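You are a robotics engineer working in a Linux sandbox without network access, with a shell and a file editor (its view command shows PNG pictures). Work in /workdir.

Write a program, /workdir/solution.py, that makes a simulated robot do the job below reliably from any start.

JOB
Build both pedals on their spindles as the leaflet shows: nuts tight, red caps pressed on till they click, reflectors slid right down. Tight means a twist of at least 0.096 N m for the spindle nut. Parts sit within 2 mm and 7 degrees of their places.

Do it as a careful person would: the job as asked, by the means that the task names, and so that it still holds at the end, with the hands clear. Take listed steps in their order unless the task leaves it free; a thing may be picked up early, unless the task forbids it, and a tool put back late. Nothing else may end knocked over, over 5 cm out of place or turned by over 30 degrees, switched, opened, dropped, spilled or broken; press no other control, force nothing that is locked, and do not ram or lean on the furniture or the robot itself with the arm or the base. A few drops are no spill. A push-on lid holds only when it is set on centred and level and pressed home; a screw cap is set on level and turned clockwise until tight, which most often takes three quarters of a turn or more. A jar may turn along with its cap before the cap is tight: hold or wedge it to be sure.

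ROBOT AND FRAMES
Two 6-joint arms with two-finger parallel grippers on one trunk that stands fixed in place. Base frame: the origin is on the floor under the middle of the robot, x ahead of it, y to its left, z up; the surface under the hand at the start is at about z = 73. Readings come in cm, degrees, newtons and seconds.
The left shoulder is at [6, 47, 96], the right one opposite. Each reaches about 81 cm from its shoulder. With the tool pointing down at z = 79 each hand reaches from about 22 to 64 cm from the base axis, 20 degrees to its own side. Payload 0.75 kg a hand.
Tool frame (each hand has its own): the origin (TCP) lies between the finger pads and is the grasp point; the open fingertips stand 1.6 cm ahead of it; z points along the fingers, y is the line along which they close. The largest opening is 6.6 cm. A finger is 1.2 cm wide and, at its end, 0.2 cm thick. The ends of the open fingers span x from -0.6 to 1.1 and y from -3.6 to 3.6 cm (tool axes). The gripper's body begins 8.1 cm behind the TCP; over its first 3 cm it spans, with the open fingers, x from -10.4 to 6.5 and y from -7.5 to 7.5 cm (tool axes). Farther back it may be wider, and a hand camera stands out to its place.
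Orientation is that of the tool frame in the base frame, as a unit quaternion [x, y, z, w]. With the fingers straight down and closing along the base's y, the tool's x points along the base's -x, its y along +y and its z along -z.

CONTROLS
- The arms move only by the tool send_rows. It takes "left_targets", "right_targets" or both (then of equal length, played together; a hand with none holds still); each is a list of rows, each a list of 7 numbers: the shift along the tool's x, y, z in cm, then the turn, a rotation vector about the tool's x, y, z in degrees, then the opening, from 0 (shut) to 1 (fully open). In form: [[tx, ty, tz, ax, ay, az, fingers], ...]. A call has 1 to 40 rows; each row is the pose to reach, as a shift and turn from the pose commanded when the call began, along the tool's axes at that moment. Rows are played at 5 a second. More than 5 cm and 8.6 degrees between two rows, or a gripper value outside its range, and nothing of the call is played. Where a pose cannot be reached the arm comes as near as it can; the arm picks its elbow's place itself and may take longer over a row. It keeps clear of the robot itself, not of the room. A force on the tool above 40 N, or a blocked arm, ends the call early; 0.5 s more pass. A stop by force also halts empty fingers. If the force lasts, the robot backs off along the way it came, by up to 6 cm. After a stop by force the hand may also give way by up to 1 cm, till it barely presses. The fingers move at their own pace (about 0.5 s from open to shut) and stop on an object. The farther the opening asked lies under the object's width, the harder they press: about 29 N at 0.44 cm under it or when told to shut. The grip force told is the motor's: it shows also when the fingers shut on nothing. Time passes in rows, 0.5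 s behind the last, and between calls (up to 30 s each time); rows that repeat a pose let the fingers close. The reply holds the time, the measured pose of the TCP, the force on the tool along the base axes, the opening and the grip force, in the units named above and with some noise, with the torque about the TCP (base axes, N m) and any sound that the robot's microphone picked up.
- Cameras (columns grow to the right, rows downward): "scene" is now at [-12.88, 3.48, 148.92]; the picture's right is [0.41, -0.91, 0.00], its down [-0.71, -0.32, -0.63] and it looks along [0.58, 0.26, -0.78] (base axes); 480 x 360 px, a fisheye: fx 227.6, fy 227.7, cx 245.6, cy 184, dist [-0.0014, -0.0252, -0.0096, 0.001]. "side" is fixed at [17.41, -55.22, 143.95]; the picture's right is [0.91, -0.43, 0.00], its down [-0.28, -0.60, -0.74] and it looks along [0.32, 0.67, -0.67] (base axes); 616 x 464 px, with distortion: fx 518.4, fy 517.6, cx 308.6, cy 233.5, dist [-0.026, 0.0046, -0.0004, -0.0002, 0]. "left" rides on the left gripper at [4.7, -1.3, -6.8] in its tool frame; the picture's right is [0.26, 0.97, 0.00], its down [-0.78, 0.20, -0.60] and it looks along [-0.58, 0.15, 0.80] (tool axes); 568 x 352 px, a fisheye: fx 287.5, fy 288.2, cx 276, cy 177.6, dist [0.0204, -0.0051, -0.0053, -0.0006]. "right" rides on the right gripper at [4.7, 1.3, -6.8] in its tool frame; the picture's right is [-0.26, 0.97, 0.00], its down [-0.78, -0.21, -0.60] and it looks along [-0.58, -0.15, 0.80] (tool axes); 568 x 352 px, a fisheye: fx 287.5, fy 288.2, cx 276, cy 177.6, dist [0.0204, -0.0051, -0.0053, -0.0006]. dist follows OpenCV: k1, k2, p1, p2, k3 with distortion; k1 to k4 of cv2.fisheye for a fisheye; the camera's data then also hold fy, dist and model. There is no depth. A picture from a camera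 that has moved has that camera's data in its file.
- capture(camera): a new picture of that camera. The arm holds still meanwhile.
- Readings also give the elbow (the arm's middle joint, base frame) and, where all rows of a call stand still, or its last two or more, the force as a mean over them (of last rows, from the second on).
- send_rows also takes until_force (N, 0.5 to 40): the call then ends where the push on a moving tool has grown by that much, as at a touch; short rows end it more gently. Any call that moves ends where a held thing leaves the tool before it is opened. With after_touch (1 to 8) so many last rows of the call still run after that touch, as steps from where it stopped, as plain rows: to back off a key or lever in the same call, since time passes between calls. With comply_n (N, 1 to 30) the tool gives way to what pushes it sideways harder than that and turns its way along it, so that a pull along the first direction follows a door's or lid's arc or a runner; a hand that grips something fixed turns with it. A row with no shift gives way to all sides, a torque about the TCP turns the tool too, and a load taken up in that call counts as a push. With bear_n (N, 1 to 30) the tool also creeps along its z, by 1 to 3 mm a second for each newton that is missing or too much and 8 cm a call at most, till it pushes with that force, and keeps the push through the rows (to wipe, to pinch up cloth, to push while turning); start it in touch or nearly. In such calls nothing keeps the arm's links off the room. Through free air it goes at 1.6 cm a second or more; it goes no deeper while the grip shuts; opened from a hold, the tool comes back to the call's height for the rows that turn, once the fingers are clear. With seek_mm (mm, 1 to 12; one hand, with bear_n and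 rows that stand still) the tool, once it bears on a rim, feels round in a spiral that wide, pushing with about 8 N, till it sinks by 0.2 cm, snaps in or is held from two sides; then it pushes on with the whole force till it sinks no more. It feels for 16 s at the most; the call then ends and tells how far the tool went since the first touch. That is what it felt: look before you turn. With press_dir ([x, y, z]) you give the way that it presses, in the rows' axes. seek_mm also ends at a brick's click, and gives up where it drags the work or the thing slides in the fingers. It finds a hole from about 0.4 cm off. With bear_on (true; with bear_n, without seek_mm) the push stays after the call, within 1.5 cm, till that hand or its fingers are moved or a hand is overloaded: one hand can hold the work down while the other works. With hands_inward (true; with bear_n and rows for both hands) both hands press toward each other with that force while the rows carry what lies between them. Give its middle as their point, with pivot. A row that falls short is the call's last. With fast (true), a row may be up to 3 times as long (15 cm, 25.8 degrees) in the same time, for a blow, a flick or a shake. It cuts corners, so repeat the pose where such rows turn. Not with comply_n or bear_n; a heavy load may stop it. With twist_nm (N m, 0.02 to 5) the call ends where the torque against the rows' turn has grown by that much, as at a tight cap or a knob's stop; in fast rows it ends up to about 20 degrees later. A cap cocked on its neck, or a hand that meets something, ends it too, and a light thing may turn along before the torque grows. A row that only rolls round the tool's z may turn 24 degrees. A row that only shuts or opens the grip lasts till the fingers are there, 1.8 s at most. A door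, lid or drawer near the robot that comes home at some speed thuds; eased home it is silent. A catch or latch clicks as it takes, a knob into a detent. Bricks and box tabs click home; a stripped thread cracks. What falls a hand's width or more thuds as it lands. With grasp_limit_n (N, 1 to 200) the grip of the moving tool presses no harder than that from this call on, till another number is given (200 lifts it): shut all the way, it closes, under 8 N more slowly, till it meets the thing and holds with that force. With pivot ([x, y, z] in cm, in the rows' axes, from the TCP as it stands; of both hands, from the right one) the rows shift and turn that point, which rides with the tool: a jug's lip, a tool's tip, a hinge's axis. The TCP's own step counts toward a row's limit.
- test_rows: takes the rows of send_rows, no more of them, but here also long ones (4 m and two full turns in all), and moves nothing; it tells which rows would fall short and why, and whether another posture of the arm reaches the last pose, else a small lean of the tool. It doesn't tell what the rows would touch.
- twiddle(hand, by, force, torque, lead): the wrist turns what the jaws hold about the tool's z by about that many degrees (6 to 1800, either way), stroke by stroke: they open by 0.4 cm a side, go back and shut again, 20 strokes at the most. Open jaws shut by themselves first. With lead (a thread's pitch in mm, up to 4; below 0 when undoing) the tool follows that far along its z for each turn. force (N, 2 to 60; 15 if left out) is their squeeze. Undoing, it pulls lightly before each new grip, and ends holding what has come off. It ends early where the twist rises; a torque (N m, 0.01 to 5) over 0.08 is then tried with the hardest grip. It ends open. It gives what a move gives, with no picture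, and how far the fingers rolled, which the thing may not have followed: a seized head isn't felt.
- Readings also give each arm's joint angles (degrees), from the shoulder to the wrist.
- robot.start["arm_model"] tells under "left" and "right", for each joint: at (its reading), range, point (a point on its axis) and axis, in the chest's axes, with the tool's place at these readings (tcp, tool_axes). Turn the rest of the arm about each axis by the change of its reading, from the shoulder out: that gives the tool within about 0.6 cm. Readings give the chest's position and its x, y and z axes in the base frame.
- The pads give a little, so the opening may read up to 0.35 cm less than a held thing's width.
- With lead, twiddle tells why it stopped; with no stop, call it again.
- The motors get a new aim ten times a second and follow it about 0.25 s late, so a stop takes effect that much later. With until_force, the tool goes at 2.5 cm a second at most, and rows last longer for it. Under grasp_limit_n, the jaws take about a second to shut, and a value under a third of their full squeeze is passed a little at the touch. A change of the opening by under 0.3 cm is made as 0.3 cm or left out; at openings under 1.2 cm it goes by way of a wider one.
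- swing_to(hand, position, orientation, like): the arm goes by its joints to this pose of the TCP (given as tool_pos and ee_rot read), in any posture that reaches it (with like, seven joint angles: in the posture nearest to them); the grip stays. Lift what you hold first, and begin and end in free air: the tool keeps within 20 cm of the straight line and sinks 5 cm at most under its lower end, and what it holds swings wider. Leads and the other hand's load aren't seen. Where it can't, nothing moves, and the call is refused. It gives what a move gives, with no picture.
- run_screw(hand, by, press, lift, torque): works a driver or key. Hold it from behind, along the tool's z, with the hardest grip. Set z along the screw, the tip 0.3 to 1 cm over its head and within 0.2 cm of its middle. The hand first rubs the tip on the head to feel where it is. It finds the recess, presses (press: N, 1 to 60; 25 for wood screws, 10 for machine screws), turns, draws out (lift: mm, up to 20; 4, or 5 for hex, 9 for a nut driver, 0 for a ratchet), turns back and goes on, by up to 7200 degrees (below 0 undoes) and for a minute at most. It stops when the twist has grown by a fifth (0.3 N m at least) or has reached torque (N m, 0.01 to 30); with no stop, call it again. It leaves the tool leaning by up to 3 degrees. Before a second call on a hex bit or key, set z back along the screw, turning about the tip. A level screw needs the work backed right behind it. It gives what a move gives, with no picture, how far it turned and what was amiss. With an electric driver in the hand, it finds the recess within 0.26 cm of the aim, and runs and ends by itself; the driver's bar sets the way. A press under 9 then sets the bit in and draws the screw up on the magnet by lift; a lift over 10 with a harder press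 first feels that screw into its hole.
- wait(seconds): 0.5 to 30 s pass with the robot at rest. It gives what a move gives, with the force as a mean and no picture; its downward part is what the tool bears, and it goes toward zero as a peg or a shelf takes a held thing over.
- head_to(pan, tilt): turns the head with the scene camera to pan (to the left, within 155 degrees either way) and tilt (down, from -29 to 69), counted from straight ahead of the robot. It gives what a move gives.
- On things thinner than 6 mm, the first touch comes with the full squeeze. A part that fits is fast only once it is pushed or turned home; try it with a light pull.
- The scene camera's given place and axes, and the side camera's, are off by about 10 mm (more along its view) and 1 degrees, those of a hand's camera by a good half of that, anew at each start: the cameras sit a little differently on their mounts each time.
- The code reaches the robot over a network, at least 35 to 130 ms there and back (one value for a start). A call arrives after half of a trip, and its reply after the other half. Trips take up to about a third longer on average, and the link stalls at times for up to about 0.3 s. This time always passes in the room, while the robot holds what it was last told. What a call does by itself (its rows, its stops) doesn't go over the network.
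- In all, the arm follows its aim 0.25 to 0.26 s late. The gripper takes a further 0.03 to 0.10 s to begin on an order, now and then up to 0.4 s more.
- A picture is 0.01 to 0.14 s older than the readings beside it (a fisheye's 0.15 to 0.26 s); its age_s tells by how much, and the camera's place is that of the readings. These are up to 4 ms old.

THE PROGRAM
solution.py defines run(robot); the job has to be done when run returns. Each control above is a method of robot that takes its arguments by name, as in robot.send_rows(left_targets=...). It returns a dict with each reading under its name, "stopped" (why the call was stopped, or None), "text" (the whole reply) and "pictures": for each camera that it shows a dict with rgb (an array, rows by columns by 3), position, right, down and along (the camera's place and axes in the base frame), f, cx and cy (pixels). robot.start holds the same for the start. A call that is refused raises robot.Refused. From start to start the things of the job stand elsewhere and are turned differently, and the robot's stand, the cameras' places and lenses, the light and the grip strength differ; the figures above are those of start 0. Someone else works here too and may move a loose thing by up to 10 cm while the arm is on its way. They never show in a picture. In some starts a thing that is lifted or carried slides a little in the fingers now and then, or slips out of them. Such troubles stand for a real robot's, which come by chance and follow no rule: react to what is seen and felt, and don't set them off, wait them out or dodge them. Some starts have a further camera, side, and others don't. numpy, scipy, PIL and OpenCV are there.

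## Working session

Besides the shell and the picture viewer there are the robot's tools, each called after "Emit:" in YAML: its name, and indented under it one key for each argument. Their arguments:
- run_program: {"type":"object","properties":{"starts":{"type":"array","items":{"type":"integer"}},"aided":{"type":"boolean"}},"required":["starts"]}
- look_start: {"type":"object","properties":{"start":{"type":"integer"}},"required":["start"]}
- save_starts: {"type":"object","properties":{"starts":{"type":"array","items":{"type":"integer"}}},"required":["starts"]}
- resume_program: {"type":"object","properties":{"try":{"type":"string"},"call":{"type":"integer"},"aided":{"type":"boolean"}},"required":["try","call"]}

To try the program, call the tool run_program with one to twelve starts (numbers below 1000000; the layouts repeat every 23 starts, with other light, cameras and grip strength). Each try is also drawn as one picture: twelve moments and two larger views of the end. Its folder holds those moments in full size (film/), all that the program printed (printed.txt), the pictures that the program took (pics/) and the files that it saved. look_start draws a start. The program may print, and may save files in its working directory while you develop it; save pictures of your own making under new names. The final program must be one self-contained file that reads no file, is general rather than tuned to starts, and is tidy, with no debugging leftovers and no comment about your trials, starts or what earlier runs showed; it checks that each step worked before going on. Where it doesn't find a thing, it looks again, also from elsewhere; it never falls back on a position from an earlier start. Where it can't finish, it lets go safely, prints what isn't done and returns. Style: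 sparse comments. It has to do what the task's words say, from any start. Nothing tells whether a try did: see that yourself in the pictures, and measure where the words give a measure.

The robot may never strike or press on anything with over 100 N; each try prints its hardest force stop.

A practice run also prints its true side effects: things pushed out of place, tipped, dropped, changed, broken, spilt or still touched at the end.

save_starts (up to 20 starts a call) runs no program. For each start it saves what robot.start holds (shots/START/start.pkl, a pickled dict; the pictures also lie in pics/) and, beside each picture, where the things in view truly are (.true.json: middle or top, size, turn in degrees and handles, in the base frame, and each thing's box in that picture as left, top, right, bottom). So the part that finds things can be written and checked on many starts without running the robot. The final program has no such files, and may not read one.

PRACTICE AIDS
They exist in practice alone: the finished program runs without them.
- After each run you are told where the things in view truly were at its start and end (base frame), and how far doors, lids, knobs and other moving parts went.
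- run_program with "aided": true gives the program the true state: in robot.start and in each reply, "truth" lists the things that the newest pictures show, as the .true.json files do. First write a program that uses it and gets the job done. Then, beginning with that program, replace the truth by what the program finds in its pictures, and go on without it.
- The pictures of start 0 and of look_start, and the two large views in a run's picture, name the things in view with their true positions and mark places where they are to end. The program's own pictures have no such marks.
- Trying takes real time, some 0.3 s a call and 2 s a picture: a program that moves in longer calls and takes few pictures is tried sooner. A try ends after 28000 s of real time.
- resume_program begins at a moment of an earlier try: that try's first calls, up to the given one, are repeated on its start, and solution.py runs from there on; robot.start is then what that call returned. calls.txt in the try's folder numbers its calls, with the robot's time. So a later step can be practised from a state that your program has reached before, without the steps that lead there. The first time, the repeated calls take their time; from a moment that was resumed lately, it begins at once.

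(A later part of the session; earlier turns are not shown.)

```bash
cd /workdir; cat src/l_job.py
```

```text
SEATED = (0.04, 0.04, 0.03, 0.4, 0.4, 2)


class Job(Hands):
    """The steps of the leaflet. A seat is named by its kind, its side and, for a reflector, its slot."""

    def __init__(self, robot):
        super().__init__(robot)
        self.mounted, self.home = {}, None

    def arm_of(self, side):
        return self.arms[side < 0]

    def find_board(self):
        for arm in self.arms:
            arm.sync()
            arm.follow([arm.joints(station(arm, *PARK))])
        for pan, tilt in ((0, 45), (0, 35), (15, 55), (-15, 55)):
            self.robot.head_to(pan=pan, tilt=tilt)
            M = board_pose(View(self.robot.capture(camera="scene")["pictures"]["scene"]))
            if M is not None:
                break
        else:
            raise Failed("the board is nowhere to be seen")
        self.board = self.new("board", None, M, (1.5, 1.5, 0.001, 0.001, 0.001, 2))
        self.surroundings = Thing("surroundings", np.eye(4), self.board)
        self.holder = self.new("holder", self.board, np.eye(4), (0.06, 0.06, 0.001, 0.001, 0.001, 0.3))
        for kind, side in itertools.product(STANDS, (1, -1)):
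            for x, y, z in STANDS[kind]:
                self.new(kind, self.board, pose((x, side * y, z), rz(90)), (0.03, 0.03, 0.02, 0.3, 0.3, 1))
        for kind, side in itertools.product(("body", "cap", "nut"), (1, -1)):
            self.lose(self.new(kind, self.board, pose((-8, side * 16, 0)), np.zeros(6)))

    def take_stock(self):
        views = []
        for arm in self.arms:
            for place in SURVEY:
                self.travel(self.use(arm), station(arm, *place))
                if self.calibrate(arm):
                    break
            views += self.survey(arm)
            if not arm.locked:
                raise Failed(f"the {arm.name} camera does not make out the board")
        self.recover(views)
        while self.lost:
            self.search(self.lost[0])

    def together(self, poses, lift):
        """Moves both hands through these lists of poses, a row for each, and lets each bear this weight."""
        commands = {}
        for arm in self.arms:
            path, load = [arm.joints(M, 0) for M in poses[arm]], arm.strain(lift * EZ, apply(arm.pose, FINGERTIP))
            if any(q is None for q in path):
                raise Failed("the holder is out of reach")
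            commands[arm] = [arm.leading(q, last)[0] + load for q, last in zip(path, [arm.q] + path)]
        play(commands)

    def holder_way(self, end):
        x = unstep(inv(self.holder.pose) @ end) * [1, 1, 0, 0, 0, 1]
        return [self.holder.pose @ step(x * share) for share in np.linspace(0, 1, int(norm(x[:3]) / 0.55) + 3)]

    def lean(self, M, near, far):
        """A tilt that goes from near to far as the holder goes from the workplace to its home."""
        return np.interp(apply(inv(self.board.pose), M[:3, 3])[0], (-DRAW, 0), (near, far))

    def hauling(self, arm, way):
        """Tool poses that keep hold of a spindle's collar along the holder's way."""
        collar = pose((0, arm.side * SPINDLE_Y, 0), rz(-60 * arm.side))
        return [M @ collar @ pose((0.8, 0, 0)) @ pinch(1.8, 0, self.lean(M, 24, 38), True) for M in way]

    def in_the_way(self):
        """A loose part that the holder or the hands would meet, or None."""
        way = self.holder_way(self.workplace())
        hands = [M for arm in self.arms for M in self.hauling(arm, way)]
        hands += [up(self.hauling(arm, way)[0], rise) for arm in self.arms for rise in (2, 4, 6)]
        for part in self.loose():
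            if part.kind not in STANDS:
                gaps = [self.holder.model.distance(apply(inv(M) @ part.pose, part.model.points)).min() for M in way]
                if min(gaps) < min(1.5, gaps[0] - 0.2) or min(hand_room(M, 3.2, [part]) for M in hands) < 0.4:
                    return part

    def draw_holder_near(self):
        for _ in range(8):
            while self.lost:
                self.search(self.lost[0])
            part = self.in_the_way()
            if not part:
                break
            self.examine(part)
            self.restage(part, np.sign(part.at[1]))
        else:
            raise Failed("the holder's way cannot be cleared")
        if not self.home:
            self.home = self.add(Thing("home", self.holder.state, self.board), np.zeros(6))
            self.hand_over(self.home, None)
        self.take_holder(lambda arm: self.hauling(arm, [self.holder.pose])[0], 3.2)
        if self.lost or self.in_the_way():
            raise Failed("something has been put in the holder's way")
        for arm in self.arms:
            arm.jaws(0, grasp_limit_n=200)
            if not 1.5 < arm.width < 2.3:
                raise Failed("the grip on a spindle is not right")
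        self.move_holder(self.workplace(), self.hauling, 5)
        for arm in self.arms:
            arm.jaws(3.2)
        self.leave_holder()
        if norm(self.holder.at - self.workplace()[:3, 3]) > 2.5:
            raise Failed("the holder has not come along")

    def take_holder(self, goal, opening):
        while self.holder in self.lost:
            self.search(self.holder)
        for arm in self.arms:
            arm.opening = opening
            self.travel(arm, goal(arm) @ pose((0, 0, -3.5)))
            self.confirm(arm, self.holder)
            arm.slide(goal(arm) @ pose((0, 0, -1.4)))
            self.look(arm)
            arm.slide(goal(arm), 0.5)
            if arm.settle(goal(arm), FINGERTIP, 0.15, tries=5) > 0.5:
                raise Failed("the fingers do not get down to the holder")
            arm.rest()

    def move_holder(self, end, grips, lift=0):
        """Slides the holder with both hands. The board may creep along; what lies on the table does not."""
        way, start = self.holder_way(end), self.arms[0].pose
        for part in self.loose() + self.lost:
            if self.ground(part.middle[None])[0] == TABLE:
                self.hand_over(part, None)
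        try:
            self.together({arm: grips(arm, way) for arm in self.arms}, lift)
        finally:
            reached = min(way, key=lambda M: abs(norm(M[:3, 3] - way[0][:3, 3]) - norm((self.arms[0].pose - start)[:3, 3])))
            self.loosen(self.board, (0.6, 0.3, 0, 0, 0, 0.5))
            self.place(self.holder, self.board, inv(self.board.pose) @ reached, (0.7, 0.4, 0.001, 0.001, 0.001, 1.5))

    def leave_holder(self):
        for arm in self.arms:
            arm.slide(arm.pose @ pose((0, 0, -4)))
            self.look(arm)
        for arm in self.arms:
            self.park(arm)
            self.views(arm, [station(arm, 46, 6, 94, -20, 20)])

    def shoving(self, arm, way):
        """Tool poses that keep a front corner of the holder between the open fingers."""
        corner = pose(PLATE.half * [-1, arm.side, 0], rz(-60 * arm.side)) @ pose((0.2, 0.625 * arm.side, 0))
        return [M @ corner @ pinch(0.5, 0, self.lean(M, 20, 27), True) for M in way]

    def push_holder_back(self):
        if not self.home or norm(self.holder.at - self.home.at) < 2:
            return
        self.take_holder(lambda arm: self.shoving(arm, [self.holder.pose @ pose((-1.2, arm.side, 0))])[0], 2.5)
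        for arm in self.arms:
            arm.slide(self.shoving(arm, [self.holder.pose])[0], 0.4)
        beyond = np.zeros(6)
        for _ in range(4):
            self.move_holder(self.home.pose @ step(beyond), self.shoving)
            for arm in self.arms:
                self.look(arm)
            short = unstep(inv(self.holder.pose) @ self.home.pose) * [1, 1, 0, 0, 0, 1]
            if short[0] < 0.15:
                break
            beyond += 0.8 * short
        self.leave_holder()
        if norm(self.holder.at - self.home.at) > 2:
            raise Failed("the holder is not back in its place")

    def seat(self, kind, side, slot):
        """The parent that a part sits on in the end, and its pose there."""
        if kind == "reflector":
            body = self.mounted["body", side, 0]
            outward = np.sign(body.state[1, 0]) * side
            return body, pose((slot * outward * SLOT_X, 0, SEAT[kind] - SEAT["body"]))
        return self.holder, pose((0, side * SPINDLE_Y, SEAT[kind]))

    def mount(self, kind, side, slot):
        """Puts a part on, as far down as it goes without force."""
        parent, state = self.seat(kind, side, slot)
        seat = parent.pose @ state
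        parts = self.loose(kind) + [part for part in self.lost if part.kind == kind]
        part = max(parts, key=lambda part: side * part.at[1] + 100 * (norm((part.at - seat[:3, 3])[:2]) < 7))
        entry, let_go, enough = ENTRY[kind]
        if part in self.lost:
            self.search(part)
        off = inv(seat) @ part.pose
        if norm(off[:2, 3]) < 0.2 and angle(off[:3, 2], EZ) < 10 and -0.5 < off[2, 3] < let_go - SEAT[kind] + 0.3:
            self.place(part, parent, state @ pose(off[2, 3] * EZ, rz(heading(off[:, 0]))), (0.04, 0.04, 0.2, 1, 1, 3))
            self.mounted[kind, side, slot] = part
            return
        turns = (0, 180) if kind == "reflector" else range(0, 360, 10)
        goals = [(0, Thing(kind, up(state, let_go - SEAT[kind]) @ pose(R=rz(turn)), parent)) for turn in turns]
        arm = self.fetch(part, side, goals, entry - let_go + 1)
        goal = self.insert(arm, goals, entry - let_go, enough)
        falls = let_go - SEAT[kind] if kind == "reflector" else 0
        self.release(arm, parent, up(goal.state, -falls), SEATED)
        self.mounted[kind, side, slot] = part
        self.loosen(part, (0, 0, 0.3, 1, 1, 3), part.pose)
        self.inspect(arm, part)

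    def inspect(self, arm, part):
        """Looks at a mounted part and returns the height of its foot over the board."""
        view = self.look(arm)
        if part is list(self.mounted.values())[-1] and not self.agrees(view, part):
            self.mounted.popitem()
            self.put(part, part.pose, AT_REST)
            self.lose(part)
            raise Failed(f"a {part.kind} does not sit right")
        return self.foot(part)

    def foot(self, part):
        return part.at[2] - self.board.at[2]

    def from_above(self, arm, part, azimuths, offset=np.eye(4)):
        """The pose of the upright tool over a mounted part, as a function of its fingertips' height."""
        x, y, _ = apply(inv(self.holder.pose), part.at) if part.kind == "reflector" else (0, SPINDLE_Y * arm.side, 0)

        def goal(azimuth, tilt, height):
            return self.holder.pose @ pose((x, y, height), aim(azimuth, tilt, False)) @ pose(-1.6 * EZ) @ offset

        def awkward(turn):
            q = arm.joints(goal(*turn, TIP + 2), 0)
            return np.inf if q is None else abs(q[5]) + 50 * turn[1]

        tilts = (0, 10, 20) if part.kind == "reflector" else (0,)
        return functools.partial(goal, *min(itertools.product(azimuths, tilts), key=awkward))

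    def approach(self, arm, goal, part, height, opening):
        self.use(arm).opening = opening
        self.travel(arm, goal(max(height, TIP) + 1.5))
        self.inspect(arm, part)
        arm.slide(goal(height + 0.4))
        self.inspect(arm, part)
        arm.settle(goal(height), FINGERTIP)

    def roll(self, arm, to, pace, **options):
        """Turns the last joint alone to this reading, by so many degrees a row."""
        steps = np.linspace(arm.command[5], to, int(abs(to - arm.command[5]) / pace) + 2)[1:]
        play({arm: [np.r_[arm.command[:5], value] for value in steps]}, **options)

    def tip_height(self, arm):
        return apply(arm.pose, FINGERTIP)[2] - self.board.at[2]

    def askew(self, body):
        return wrap(90 - heading(body.state[:, 0]), 180)

    def line_up(self, arm, body):
        """Turns a body on its spindle till it lies along the holder."""
        for _ in range(5):
            turn = self.askew(body)
            if abs(turn) < 2:
                return
            goal = self.from_above(arm, body, (90 - turn / 2, 270 - turn / 2), pose(R=rz(turn / 2)))
            self.approach(arm, goal, body, SEAT["body"] + 5.5, 4)
            arm.jaws(0, grasp_limit_n=15)
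            start = arm.q[5]
            self.roll(arm, np.clip(arm.command[5] + arm.side * turn, -170, 170), 6)
            body.state = body.state @ pose(R=rz(arm.side * (arm.q[5] - start)))
            self.loosen(body, (0.02, 0.02, 0.1, 0.3, 0.3, 2 + 0.05 * abs(turn)))
            arm.jaws(4)
            arm.slide(up(arm.pose, 4))
            self.inspect(arm, body)
        raise Failed("a body does not line up")

    def press(self, arm, part, opening, strongest):
        """Pushes a part down with both fingertips, ever harder, till it is home."""
        length, seat = part.model.high[2], SEAT[part.kind]
        goal = self.from_above(arm, part, range(0, 360, 15), pose(-FINGERTIP * EX))
        self.approach(arm, goal, part, self.foot(part) + length + 0.3, opening)
        force, height, arm.clicked = 0, self.tip_height(arm), False
        try:
            while force <= strongest and not arm.clicked and height > seat + length - 0.4:
                arm.nudge(goal(height - 0.15), FINGERTIP, arm.strain(-force * EZ, apply(arm.pose, FINGERTIP)))
                before, height = height, self.tip_height(arm)
                if height > before - 0.04:
                    if height < seat + length + 0.08 and force >= 8 and part.kind != "cap":
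                        break
                    force += 4
        except Stopped:
            height = min(height, self.tip_height(arm))
        arm.slide(goal(max(height, TIP) + 2))
        sunk = up(part.state, max(height - length, seat) - self.foot(part))
        self.place(part, part.parent, pose(sunk[:3, 3], rz(heading(sunk[:, 0]))), SEATED)
        self.loosen(part, (0, 0, 0.1, 0, 0, 0))
        if max(height - length, self.inspect(arm, part)) > seat + 0.2 and not arm.clicked:
            raise Failed(f"a {part.kind} does not go home")

    def grip_nut(self, arm, nut):
        """Closes the jaws on a nut's upper half, with the wrist rolled as it is."""
        azimuth = heading(-(inv(self.holder.pose) @ arm.pose)[:, 0])
        arm.settle(self.from_above(arm, nut, [azimuth])(self.foot(nut) + 0.4), 1.6 * EZ, 0.1, tries=5)
        arm.jaws(0, grasp_limit_n=200)
        if abs(arm.width - 1.66) > 0.2:
            raise Failed("the grip on a nut is not right")

    def screw(self, arm, nut, body):
        """Runs a nut down, stroke by stroke, and tightens it."""
        clockwise = -arm.side
        self.line_up(arm, body)
        self.approach(arm, self.from_above(arm, nut, range(0, 360, 15)), nut, self.foot(nut) + 0.4, 2.9)
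        for stroke in range(12):
            self.roll(arm, -168 * clockwise, 22)
            if stroke % 3 == 2:
                arm.sync()
                self.inspect(arm, nut)
            self.grip_nut(arm, nut)
            start, tight = arm.q[5], self.stroke(arm, clockwise)
            nut.state = up(nut.state, -min(abs(arm.q[5] - start) / 3600, self.foot(nut) - SEAT["nut"]))
            self.loosen(nut, (0, 0, 0.05, 0, 0, 0))
            arm.jaws(2.9)
            if tight:
                break
        self.roll(arm, 0, 22)
        self.loosen(nut, (0, 0, 0.15, 0, 0, 0))
        self.loosen(body, (0, 0, 0, 0, 0, 3))
        if self.inspect(arm, nut) > SEAT["nut"] + 0.25 or not tight:
            raise Failed("a nut does not come tight")
        if abs(self.askew(body)) > 4:
            self.grip_nut(arm, nut)
            self.roll(arm, -120 * clockwise, 5)
            raise Failed("a body has turned with its nut, which is now eased again")
        arm.slide(up(arm.pose, 2.5))

    def stroke(self, arm, clockwise):
        """Turns the held nut on. True once it resists with well over the twist that it needs."""
        while clockwise * arm.q[5] < 160:
            try:
                self.roll(arm, 168 * clockwise, 10, twist_nm=0.09)
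            except Stopped:
                twists = [0]
                while len(twists) < 15:
                    if clockwise * arm.q[5] > 168 or arm.width < 1.3:
                        return False
                    self.roll(arm, arm.q[5] + 4 * clockwise, 1.5)
                    twists.append(arm.twist)
                    if twists[-1] > 0.2 or min(twists[-6:]) > 0.165:
                        return True
        return False

    def build(self, kind, side, slot=0):
        if (kind, side, slot) not in self.mounted:
            self.mount(kind, side, slot)
        arm, part = self.arm_of(side), self.mounted[kind, side, slot]
        if kind == "body":
            self.line_up(arm, part)
        elif kind == "bearing":
            self.press(arm, part, 1.2, 30)
        elif kind == "nut":
            self.screw(arm, part, self.mounted["body", side, 0])
        elif kind == "cap":
            self.press(arm, part, 0.8, 30)
        elif self.foot(part) > SEAT[kind] + 0.15:
            self.press(arm, part, 0.3, 12)
        if self.foot(part) > SEAT[kind] + 0.35:
            raise Failed(f"a {kind} stands too high")

    def attempt(self, action, *arguments):
        """Does a step; after trouble it makes all safe and tries again. Returns whether it is done."""
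        for _ in range(7):
            try:
                action(*arguments)
                return True
            except (Failed, ArithmeticError, LookupError, ValueError) as trouble:
                print("Trouble:", trouble)
                self.make_safe()
        return False

    def steps(self):
        steps = [("finding the board", self.find_board), ("finding the parts", self.take_stock),
                 ("drawing the holder near", self.draw_holder_near)]
        for kind, arm in itertools.product(("body", "bearing", "nut", "cap"), self.arms):
            steps.append((f"the {arm.name} {kind}", self.build, kind, arm.side))
        for arm, (name, slot) in itertools.product(self.arms, (("inner", -1), ("outer", 1))):
            steps.append((f"the {arm.name} {name} reflector", self.build, "reflector", arm.side, slot))
        return steps

    def withdraw(self):
        for arm in self.arms:
            self.park(arm)


# Heights of a part's foot where it meets the work and where it is let go, and how near to that it has to come.
ENTRY = {"body": (TIP, 2.6, 0.8), "bearing": (TIP, 10.6, 0.19), "nut": (TIP, 10.4, 0.3), "cap": (TIP, 9.4, 0.3),
         "reflector": (8.7, 5.6, 1.5)}


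def run(robot):
    job = Job(robot)
    steps = job.steps()
    while steps and job.attempt(*steps[0][1:]):
        steps.pop(0)
    undone = [step[0] for step in steps]
    if not job.attempt(job.push_holder_back):
        undone.append("pushing the holder back")
    if job.board:
        job.attempt(job.withdraw)
    print("Not done: " + ", ".join(undone) if undone else "Both pedals are built.")
```

```bash
cd /workdir; cat src/j_plan.py src/i_bench.py
```

```text
# How high over a part's foot the fingertips pinch it, how wide it is there, and how hard it is squeezed.
GRIP = {"body": (6.0, 2.5, 200), "bearing": (0.0, 1.9, 200), "nut": (0.25, 1.76, 200), "cap": (1.0, 2.6, 15),
        "reflector": (4.2, 0.55, 200)}
DRAW = 14
CORNERS = np.array([[-0.17, 0, 1.6], [0.83, 0, 1.6]])


@functools.lru_cache(None)
def hand_points(width):
    """Points on the gripper (tool axes) and the room that each one needs."""
    rows = []
    for back in np.r_[0, 0.4, 0.9, np.arange(1.5, 8.4, 0.75)]:
        xs = np.linspace(-0.17 - 0.36 * back, 0.83 + 0.2 * back, int(3 + 0.7 * back))
        ys = width / 2 + np.array([0.1 * back, min(0.22 + 0.44 * back, 3.1)])
        rows += [(x, s * y, 1.6 - back, min(0.15 * back, 0.6)) for x in xs for y in ys for s in (1, -1)]
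    rows += itertools.product((-3, -1.5, 0, 1.5, 3), np.arange(-7, 7.1, 1.4), (-8.5, -11), [1.2])
    rows += [(x, y, z, 1.1) for x, z in ((-4.5, -8.7), (-6, -8.7), (-7.5, -8.7), (-9, -9.2), (-10, -9.8), (-9, -12.5),
                                         (4.7, -7.2), (6, -7.4), (6, -9.5)) for y in (-2.2, -0.7, 0.7, 2.2)]
    rows += [(0, 0, z, 4.5) for z in (-14, -17, -20)]
    return np.array(rows)


def clearance(points, room, things):
    least = min(np.min(points[:, 2] - TABLE - room), 3)
    for thing in things:
        M, model = thing.pose, thing.model
        local = (points - M[:3, 3]) @ M[:3, :3]
        close = np.maximum(model.low - local, local - model.high).max(1) < room + least
        if close.any():
            least = min(least, np.min(model.distance(local[close]) - room[close]))
    return least


def hand_room(M, width, things, held=None):
    """How far the hand at M, with what it holds, stays clear of these things."""
    points = hand_points(round(width, 1))
    if held:
        points = np.vstack([points, np.pad(apply(held.state, held.model.points), ((0, 0), (0, 1)))])
    return clearance(apply(M, points[:, :3]), points[:, 3], things)


def effort(arm, M, rise=0):
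    """How awkward a pose is, or the one that lies so much higher; inf out of reach."""
    worst = 0
    for height in {0, rise}:
        q = arm.joints(up(M, height))
        if q is None:
            return np.inf
        worst = max(worst, (max(75 - q[2], 0) / 28) ** 2 + (max(38 - q[4], 0) / 16) ** 2
                    + (max(abs(q[5]) - 160, 0) / 12) ** 2 + (q[3] / 110) ** 2)
    return worst + (max(angle(M[:3, :3] @ arm.lens[:3, 2], -EZ) - 45, 0) / 25) ** 2


def best_clear(options, things, widths, rises, limit=np.inf):
    """Of (cost, tool pose, ...) options, the cheapest at which the hand has room, also on its way down."""
    best = None
    for cost, M, *rest in sorted(options, key=lambda option: option[0])[:80]:
        for rise, width in itertools.product(rises, widths):
            if cost < limit:
                room = hand_room(up(M, rise), width, things)
                cost += 2 * max(0.25 - room, 0) if room > 0 else np.inf
        if cost < limit:
            limit, best = cost, (cost, M, *rest)
    return best


def pinch(height, azimuth, tilt, flip):
    """The tool's pose in a part's frame, with the fingers' lowest corner on its axis at this height."""
    R = aim(azimuth, tilt, flip)
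    corner = R @ (FINGERTIP - 0.5 * np.clip(R[2, 0] / 0.4, -1, 1) * EX)
    return pose((-corner[0], -corner[1], height - np.min(CORNERS @ R[2])), R)


def breadth(kind, grip):
    """A part's width between the jaws, given its pose in the tool."""
    return 2 * MODELS[kind].high[1] if kind == "reflector" and abs(grip[1, 1]) > 0.7 else GRIP[kind][1]


def radial(arm, point):
    return heading(point - arm.shoulder)


def station(arm, x, y, z, turn, tilt):
    """A pose on the arm's own side, with the camera looking down."""
    point = np.array([x, arm.side * y, z])
    return pose(point, aim(radial(arm, point) - arm.side * turn, tilt, True))


def raised(arm, M, height):
    """A pose like M at this height or above, drawn in toward the shoulder as far as reach asks."""
    M = up(M, max(height - M[2, 3], 0))
    inward = pose(rz(radial(arm, M[:3, 3])) @ (-0.7, 0, 0))
    for _ in range(25):
        if arm.joints(M, 0) is not None:
            return M
        M = inward @ M


class Planner(Bench):
    """Chooses ways, viewpoints, grips and places."""

    def others(self, part=None):
        return [thing for thing in self.things if thing is not part] + [self.surroundings]

    def route(self, arm, goal):
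        """Three legs of readings: up, across and down, no higher than is needed."""
        things = [thing for thing in self.scene(arm) if thing is not arm.held]
        width = arm.width if arm.held else max(arm.width, arm.opening)

        def room(path):
            return min(hand_room(arm.tool(q), width, things, arm.held) for q in path)

        if arm.joints(goal, 0) is None:
            raise Failed("a place is out of reach")
        tight, best = min(room([arm.q, arm.joints(goal, 0)]) - 0.15, 0.4), (-0.8, None)
        for height in (0, 80, 83, 86, 89, 92, 96, 101):
            A, B = raised(arm, arm.pose, height), raised(arm, goal, height)
            if A is None or B is None:
                continue
            rising, sinking = arm.line(arm.pose, A), arm.line(B, goal)
            if rising and sinking:
                across = [rising[-1]] + arm.between(rising[-1], arm.joints(B, 0), 2)
                margin = min(room(across) - 1.3, room(rising + sinking) - tight)
                if margin > best[0]:
                    best = margin, [rising, across[-1:], sinking]
                if margin >= 0:
                    break
        if not best[1]:
            raise Failed("there is no free way for the hand")
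        return best[1]

    def vantages(self, arm, place, distance, count, slant):
        """Tool poses that show a place from different sides, about so far from straight above."""
        options, chosen, things = [], [], self.others(arm.held)
        for turn, tilt, flip in itertools.product(range(-100, 101, 25), (0, 15, 35, 50), (True, False)):
            R = aim(radial(arm, place) + turn, tilt, flip)
            M = pose(place - distance * R[:, 2], R)
            eye = apply(M, arm.lens[:3, 3])
            options.append((effort(arm, M) + ((angle(eye - place, EZ) - slant) / 15) ** 2, M, eye))
        for cost, M, eye in sorted(options, key=lambda option: option[0]):
            if cost < 7 and all(angle(eye - place, other - place) > 35 for _, other in chosen):
                in_sight = cast(things, eye, unit(place - eye)[None])[0][0] > norm(place - eye) - 4.5
                if len(chosen) < count and in_sight and hand_room(M, arm.opening, things) > 1:
                    chosen.append((M, eye))
        return [M for M, _ in chosen]

    def grasps(self, part):
        """Ways to hold a part: the pose that it is taken to have, and (cost, tool pose) options that hold it alike."""
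        height, flat = GRIP[part.kind][0], part.kind == "reflector"
        liked = 30 if part.kind == "body" else 0
        for tilt, flip, end in itertools.product(sorted(range(0, 71, 5), key=lambda t: abs(t - liked)), (True, False),
                                                 (np.eye(4), part.model.end_for_end)):
            frame, options = part.pose @ end, []
            for azimuth in range(0, 360, 90 if flat else 10):
                lengthwise = abs(wrap(azimuth, 180)) > 20
                M = frame @ pinch(height + 0.22 * (part.kind == "body" and lengthwise), azimuth, tilt, flip)
                if abs(M[2, 1]) < 0.1 + 0.2 * flat and M[2, 2] < -0.3:
                    corners = apply(M, CORNERS)
                    lift = max(np.max(self.ground(corners) + 0.16 - corners[:, 2]), 0)
                    cost = ((tilt - liked) / 25) ** 2 + {"body": lengthwise, "reflector": 4 - 4 * lengthwise}.get(part.kind, 0)
                    if lift < 0.9:
                        options.append((cost + 2 * lift, up(M, lift)))
            for group in [[option] for option in options] if flat else [options]:
                yield frame if part.kind in TWO_ENDED else part.pose, group

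    def placing(self, arm, part, grip, goals, rise, limit=np.inf):
        """Of (cost, goal) options, the best for a part held in this grip: cost, tool pose, goal."""
        poses = [(cost, goal.pose @ inv(grip), goal) for cost, goal in goals]
        options = [(cost + effort(arm, M, rise), M, goal) for cost, M, goal in poses if M[2, 2] < -0.3 and cost < limit]
        return best_clear(options, self.others(part), [breadth(part.kind, grip) + 1], (0, 2), limit)

    def transfer(self, part, goals, rise, limit=np.inf):
        """The best arm and grip for taking a part to one of goals(grip): arm, tool pose, part's pose, opening."""
        best = None
        for arm in sorted(self.arms, key=lambda arm: norm(part.at - arm.shoulder)):
            for frame, options in self.grasps(part):
                options = [(cost + effort(arm, M, 2.5), M) for cost, M in options if cost < limit]
                for gap in (1.8, 0.9) if options else ():
                    width = breadth(part.kind, inv(options[0][1]) @ frame)
                    taking = best_clear(options, self.others(), (width + gap, width + 0.5), (0, 1.5, 3.5), limit - (1.8 - gap))
                    if taking:
                        cost, grip = taking[0] + 1.8 - gap, inv(taking[1]) @ frame
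                        leaving = self.placing(arm, part, grip, goals(grip), rise, limit - cost)
                        if leaving:
                            limit, best = cost + leaving[0], (arm, taking[1], frame, width + gap)
                        break
        return best

    def free_spots(self, part, side):
        """Level, empty places near the robot, the best for the arm of this side first."""
        things, spots = [thing for thing in self.others(part) if thing is not self.board], []
        reach, taken = norm(part.model.high[:2]), Thing("holder", self.workplace())
        for x, y in grid(np.arange(32, 51, 2.5), np.arange(-36, 37, 3)):
            levels = self.levels(np.array([x, y, 0]), reach + 1.2)
            point = np.array([x, y, levels[0] + 1.2])
            room = min(thing.model.distance(apply(inv(thing.pose), point[None]))[0] for thing in things + [taken])
            if len(levels) == 1 and room > reach + 3:
                spots.append((norm(point[:2] - (40, 22 * side)) / 12 + 0.4 * max(reach + 6 - room, 0), point - 1.2 * EZ))
        return sorted(spots, key=lambda spot: spot[0])

    def workplace(self):
        """Where the holder stands while the pedals are built: as near as the board allows."""
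        M = self.board.pose @ pose((-DRAW, 0, 0))
        return pose((0, -M[1, 3], 0)) @ M

    def resting(self, part, spots, lying, grip):
        """(cost, goal) options for setting a part down; upright, or also on its side."""
        level = rz(90 - heading(grip[1]))
        tilts = [(0, 0)] + [(t, 1.5) for t in (20, -20) if part.kind in ("nut", "bearing")]
        goals = []
        for tilt, extra in tilts + [(t, 8) for t in (90, -90) if lying]:
            R = ry(tilt) @ level
            for (cost, point), azimuth in itertools.product(spots, range(0, 360, 20)):
                foot = point - rz(azimuth) @ R @ part.model.middle * [1, 1, 0] - EZ * np.min(part.model.points @ R[2])
                goals.append((cost + extra, Thing(part.kind, pose(foot, rz(azimuth) @ R))))
        return goals


AT_REST = (0.3, 0.3, 0.02, 0.1, 0.1, 6)
ASKEW = (0.3, 0.3, 0.2, 6, 6, 6)


class Bench(Filter):
    """What stands where, kept up to date from the pictures."""

    def __init__(self, robot):
        super().__init__()
        self.robot, self.arms = robot, [Arm(robot, name) for name in ("left", "right")]
        for arm in self.arms:
            self.add(arm, ARM_SPREAD)
            self.add(arm.camera, np.zeros(6))
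        self.things, self.lost = [], []
        self.board = self.holder = self.surroundings = None

    def new(self, kind, parent, state, spread):
        thing = self.add(Thing(kind, state, parent), spread)
        self.things.append(thing)
        return thing

    def scene(self, arm=None):
        """All that may hide something from this arm's camera, or be in its way."""
        return self.things + [self.surroundings] + [Thing("hand", a.pose) for a in self.arms if a is not arm]

    def ground(self, points):
        """The height of the table, the board or the holder's plate under these points."""
        z = np.full(len(points), TABLE)
        for thing, shape in ((self.board, BOARD), (self.holder, PLATE)):
            if thing in self.things:
                over = np.all(np.abs(apply(inv(thing.pose), points) - shape.centre)[:, :2] < shape.half[:2], 1)
                z[over] = thing.at[2] + shape.centre[2] + shape.half[2]
        return z

    def levels(self, place, radius):
        """The heights that the ground has around a place, the lowest first."""
        return np.unique(self.ground(place + radius * np.array([rz(a)[0] for a in range(0, 360, 30)])))

    def put(self, thing, M, spread):
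        """Takes a loose thing to lie at M."""
        if thing.kind in TWO_ENDED and M[2, 2] < 0:
            M = M @ thing.model.end_for_end
        self.place(thing, self.board, inv(self.board.pose) @ M, spread)
        if thing in self.lost:
            self.lost.remove(thing)
            self.things.append(thing)

    def lose(self, thing):
        if thing in self.things:
            self.things.remove(thing)
            self.lost.append(thing)

    def snap(self, arm):
        if np.abs(arm.command - arm.q - arm.lead.mean(0)).max() > 0.2:
            arm.rest()
        view = View(self.robot.capture(camera=arm.name)["pictures"][arm.name], arm.camera)
        arm.q = arm.ik(view.told @ inv(arm.lens), arm.q)
        return view

    def calibrate(self, arm):
        """Finds the camera's true place on the tool."""
        shots = []
        for width in (OPENING, 3.2):
            arm.jaws(width)
            shots.append((self.snap(arm), arm.width))
        arm.camera.state, cover, support = fit_mount(shots, arm.lens)
        self.cover[arm.camera.slot, arm.camera.slot] = cover + np.diag([1e-3] * 3 + [0] * 3)
        return support > 0.7

    def look(self, arm):
        """Takes a picture and fits all that it shows; view.support tells how well each thing agrees."""
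        view = self.snap(arm)
        self.fade(arm)
        if arm.held:
            self.loosen(arm.held, (0.06, 0, 0.06, 0, 0.3, 0), arm.pose @ pose(FINGERTIP))
        view.hidden = finger_mask(view, arm.camera.state, arm.width)
        scene = self.scene(arm)
        firm = [t for t in self.things if t.parent is not arm and self.own_doubt(t) < 0.12 or t is self.board]
        view.support = self.lock_on(view, firm, scene) if not arm.locked else self.try_fit(view, firm, scene, 0)
        arm.locked = bool(view.support)
        if not arm.locked:
            return view
        for thing in self.things:
            if thing not in firm:
                view.support.update(self.try_fit(view, [thing], scene, 0))
            if view.support.get(thing, 1) < (0.85 if thing is arm.held else GOOD) and thing.kind != "board":
                self.refit(view, thing, scene)
        uv = grid(np.arange(5, view.size[0], 16), np.arange(5, view.size[1], 16))
        uv = uv[view.shows(uv) & (seen_through(view, uv, scene)[1] == STUFF["wood"])]
        if len(uv) > 30:
            arm.tint = np.median(view.tone[uv[:, 1], uv[:, 0]], 0) - TONES[STUFF["wood"]]
        view.tint, view.on_board = arm.tint, inv(self.board.pose) @ view.pose
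        if not any(thing.kind == "body" for thing in self.lost):
            for thing in self.loose():
                if view.support.get(thing, 1) < GOOD and self.vanished(view, thing):
                    self.lose(thing)
                    self.recover([view])
        return view

    def loose(self, kind=None):
        return [t for t in self.things if t.parent in (self.board, None) and t.kind in SEAT and kind in (None, t.kind)]

    def vanished(self, view, thing):
        """Whether the thing's place looks just like what lies around it."""
        others = [other for other in self.scene(view.camera.parent) if other is not thing]
        window = Window(view, thing.kind, thing.middle, others)
        shown = cast([thing], view.pose[:3, 3], window.rays)[0] < np.minimum(window.depth + 0.3, 200)
        if shown.sum() < 30 or norm((window.middle - view.c) / view.f) > 0.85:
            return False
        tones, plain = view.tone[window.uv[:, 1], window.uv[:, 0]], 0
        for stuff in np.intersect1d(window.stuff[shown], window.stuff[~shown]):
            around = np.median(tones[~shown & (window.stuff == stuff)], 0)
            plain += np.sum(norm(tones[shown & (window.stuff == stuff)] - around) < 0.15)
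        return plain > shown.sum() * (0.88 if thing.kind in ("nut", "bearing") else 0.5)

    def agrees(self, view, thing):
        """Whether the view's edges or colours bear out where the thing is taken to be, as far as it shows that."""
        if thing.kind == "bearing":
            return view.support.get(thing, 1) > 0.6
        others = [other for other in self.scene(view.camera.parent) if other is not thing]
        both, either = Window(view, thing.kind, thing.middle, others).compare(thing)[:2]
        return view.support.get(thing, 0) > 0.35 or both > 0.45 * either - 10

    def own_doubt(self, thing):
        return np.sqrt(np.trace(self.cover[thing.slot, thing.slot][:3, :3]))

    def refit(self, view, thing, scene):
        """Tries the ways in which a thing may have moved unnoticed, and keeps one that agrees clearly better."""
        if thing.parent in self.arms:
            spread, frame = np.array([0.25, 0.02, 0.25, 0.5, 6, 0.5]), thing.parent.pose
        elif thing.parent in (None, self.board):
            spread, frame = np.array([0.5, 0.5, 0.01, 0.1, 0.1, 4]), None
        else:
            spread, frame = np.array([0.05, 0.05, 0.4, 1, 1, 8]), None
        state, before, ways = thing.state, view.support[thing], [(1, 0)]
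        if before < GOOD and thing.kind == "body" and thing not in self.loose():
            ways += [(1, turn) for turn in sorted(range(-84, 85, 12), key=abs)[1:]]
        if before < GOOD and thing.parent in self.arms:
            ways.append((2.5, 0))
        for scale, turn in ways:
            thing.state = state @ pose(R=rz(turn))
            doubts = [(scale * spread, frame), ((0, 0, 0, 0, 0, 6 * (thing.kind == "body")), thing.pose)]
            support = self.try_fit(view, [thing], scene, max(0.6, before + 0.12), doubts)
            if support:
                return view.support.update(support)
        thing.state = state

    def try_fit(self, view, things, scene, least, doubts=(), start=None):
        """A fit that is taken back unless it reaches this support."""
        states, cover = [node.state for node in self.nodes], self.cover.copy()
        for doubt in doubts:
            self.loosen(things[0], *doubt)
        matches = self.fit(view, things, scene, start)
        agreeing = sum(m.support() * len(m.points) for m in matches)
        if least and agreeing < max(least * sum(len(m.points) for m in matches), 12):
            self.move(states, np.zeros(len(cover)))
            self.cover, view.pose = cover, view.camera.pose
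            return {}
        return {m.thing: m.support() for m in matches}

    def lock_on(self, view, things, scene):
        """The first fit for an arm, from several guesses at its errors."""
        random = np.random.default_rng(0)
        for attempt in range(12):
            start = random.multivariate_normal(np.zeros(len(self.cover)), self.cover, check_valid="ignore")
            support = self.try_fit(view, things, scene, 0.65, start=start * min(attempt, 1))
            if support:
                return support
        return {}

    def strays(self, view, kind):
        """Places where the view shows this kind's colour and no known thing explains it."""
        model = MODELS[kind]
        labels, count = ndimage.label(ndimage.binary_closing(coloured(view, kind), iterations=2) & ~view.hidden)
        scene, places = self.scene(view.camera.parent), []
        for label in np.flatnonzero(np.bincount(labels.ravel()) >= 14)[1:]:
            uv = np.argwhere(labels == label)[:, ::-1]
            every = len(uv) // 300 + 1
            uv = uv[::every]
            _, stuff, which = seen_through(view, uv, scene)
            uv = uv[(stuff != STUFF["none"]) & np.array([t.kind != kind for t in scene] + [True])[which]]
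            if len(uv) < 0.5 * len(stuff) and kind != "body" or len(uv) * every < 14:
                continue
            height = min(model.middle[2], 3.2) if kind != "holder" else 1.4
            place = view.at_height(uv.mean(0), TABLE + 1.2 + height)
            place = view.at_height(uv.mean(0), self.ground(place[None])[0] + height)
            area = len(uv) * every * (norm(place - view.pose[:3, 3]) / view.f[0]) ** 2
            size = np.sort(model.high - model.low)
            x, y, _ = apply(inv(self.board.pose), place)
            if 0.2 * size[0] * size[1] < area < 3 * size[1] * size[2] and -33 < x < 15 and abs(y) < 42:
                places.append((area, place))
        return [place for _, place in sorted(places, key=lambda p: -p[0])]

    def on_ground(self, kind, place):
        """The poses in which a part may lie near a place, each with its spread."""
        model, levels = MODELS[kind], self.levels(place, MODELS[kind].radius + 0.3)
        for level in levels:
            for R in resting_turns(kind, level < levels[-1]):
                M = pose(place - R @ model.middle, R)
                M[2, 3] = level - np.min(model.points @ R[2])
                yield M, ASKEW if level < levels[-1] and R[2, 2] < 0.99 else AT_REST

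    def perch(self, part):
        """The frame of the spindle or slot next to a part, or None."""
        if part.kind == "reflector":
            bodies = [t for t in self.things if t.kind == "body" and t.parent is self.holder]
            frames = [up(body.pose, -SEAT["body"]) @ pose((s * SLOT_X, 0, 0)) for body in bodies for s in (1, -1)]
        else:
            frames = [self.holder.pose @ pose((0, s * SPINDLE_Y, 0)) for s in (1, -1) if part.kind in SEAT]
        near = [M for M in frames if norm((M[:3, 3] - part.middle)[:2]) < 7 and part.middle[2] > M[2, 3] + 4]
        return min(near, key=lambda M: norm(M[:3, 3] - part.middle), default=None)

    def on_perch(self, kind, frame):
        """The poses in which a part may sit or lean on a spindle or in a slot."""
        rises = {"body": (0, 1.4, 2.6), "reflector": (0, 1.2, 2.4, 3.6)}.get(kind, (0, 0.7, 1.4))
        for rise, turn in itertools.product(rises, range(0, 180, 15) if kind == "body" else [0]):
            yield frame @ pose((0, 0, SEAT[kind] + rise), rz(turn)), (0.1, 0.1, 0.3, 2, 2, 6)
        if kind not in ("body", "reflector"):
            for turn, tilt in itertools.product(range(0, 360, 30), (25, 50, 75)):
                yield frame @ pose(TIP * EZ, rz(turn) @ ry(tilt)) @ pose(-0.3 * EZ), ASKEW

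    def identify(self, kind, place, guesses, views):
        """Of the guesses at a part near this place, the one that agrees best with the views: score, pose, spread."""
        others, tries = self.things + [self.surroundings], []
        views = sorted((v for v in views if v.shows(v.project(place), 8)), key=lambda v: norm(v.pose[:3, 3] - place))
        windows = [w for w in (Window(view, kind, place, others) for view in views[:7]) if w.mask.sum() > 5]
        windows = [w for w in windows if w.mask.mean() > 0.65 * np.median([w.mask.mean() for w in windows])][:4]
        views = [window.view for window in windows]
        for M, spread in guesses if windows else ():
            thing, shift = Thing(kind, M), np.zeros(3)
            for _ in range(3 if spread[0] > 0.1 else 1):
                thing.state = pose(shift) @ thing.state
                score, shift = overlap(windows, thing)
            tries.append((score + 0.06 * (thing.axis[2] > 0.99), thing, spread))
        best = 0, None, None
        for _, thing, spread in sorted(tries, key=lambda t: -t[0])[:6]:
            bonus = 0.04 * (thing.axis[2] > 0.99)
            support = refine(thing, views, others, np.multiply(spread, 2))
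            score = 0.6 * overlap(windows, thing)[0] + 0.4 * support + bonus
            if score > best[0]:
                best = score, thing, spread
        score, thing, spread = best
        if thing and kind == "cap":
            top, foot = hollow(thing, views, 1), hollow(thing, views, 0)
            if (0.2 if top is None else top) > (0.2 if foot is None else foot):
                thing.state = thing.state @ thing.model.end_for_end
        return score, thing and thing.state, spread

    def recover(self, views):
        """Looks for the lost things in these views."""
        views = [view for view in views if view.support]
        for view in views:
            view.pose = self.board.pose @ view.on_board
        for part in list(self.lost):
            frame = self.perch(part)
            if frame is not None:
                place = apply(frame, (0, 0, min(SEAT[part.kind] + 1 + part.model.middle[2], TIP)))
                score, M, spread = self.identify(part.kind, place, self.on_perch(part.kind, frame), views)
                if score > 0.6 and norm((apply(M, part.model.middle) - place)[:2]) < 1.2:
                    self.put(part, M, spread)
        for kind in dict.fromkeys(thing.kind for thing in self.lost):
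            tried = []
            for view in views:
                for place in self.strays(view, kind):
                    lost = [thing for thing in self.lost if thing.kind == kind]
                    if lost and all(norm(place - other) > 1.2 for other in tried):
                        tried.append(place)
                        score, M, spread = self.identify(kind, place, self.on_ground(kind, place), views)
                        if score > 0.55:
                            self.put(min(lost, key=lambda thing: norm(thing.at - place)), M, spread)
```

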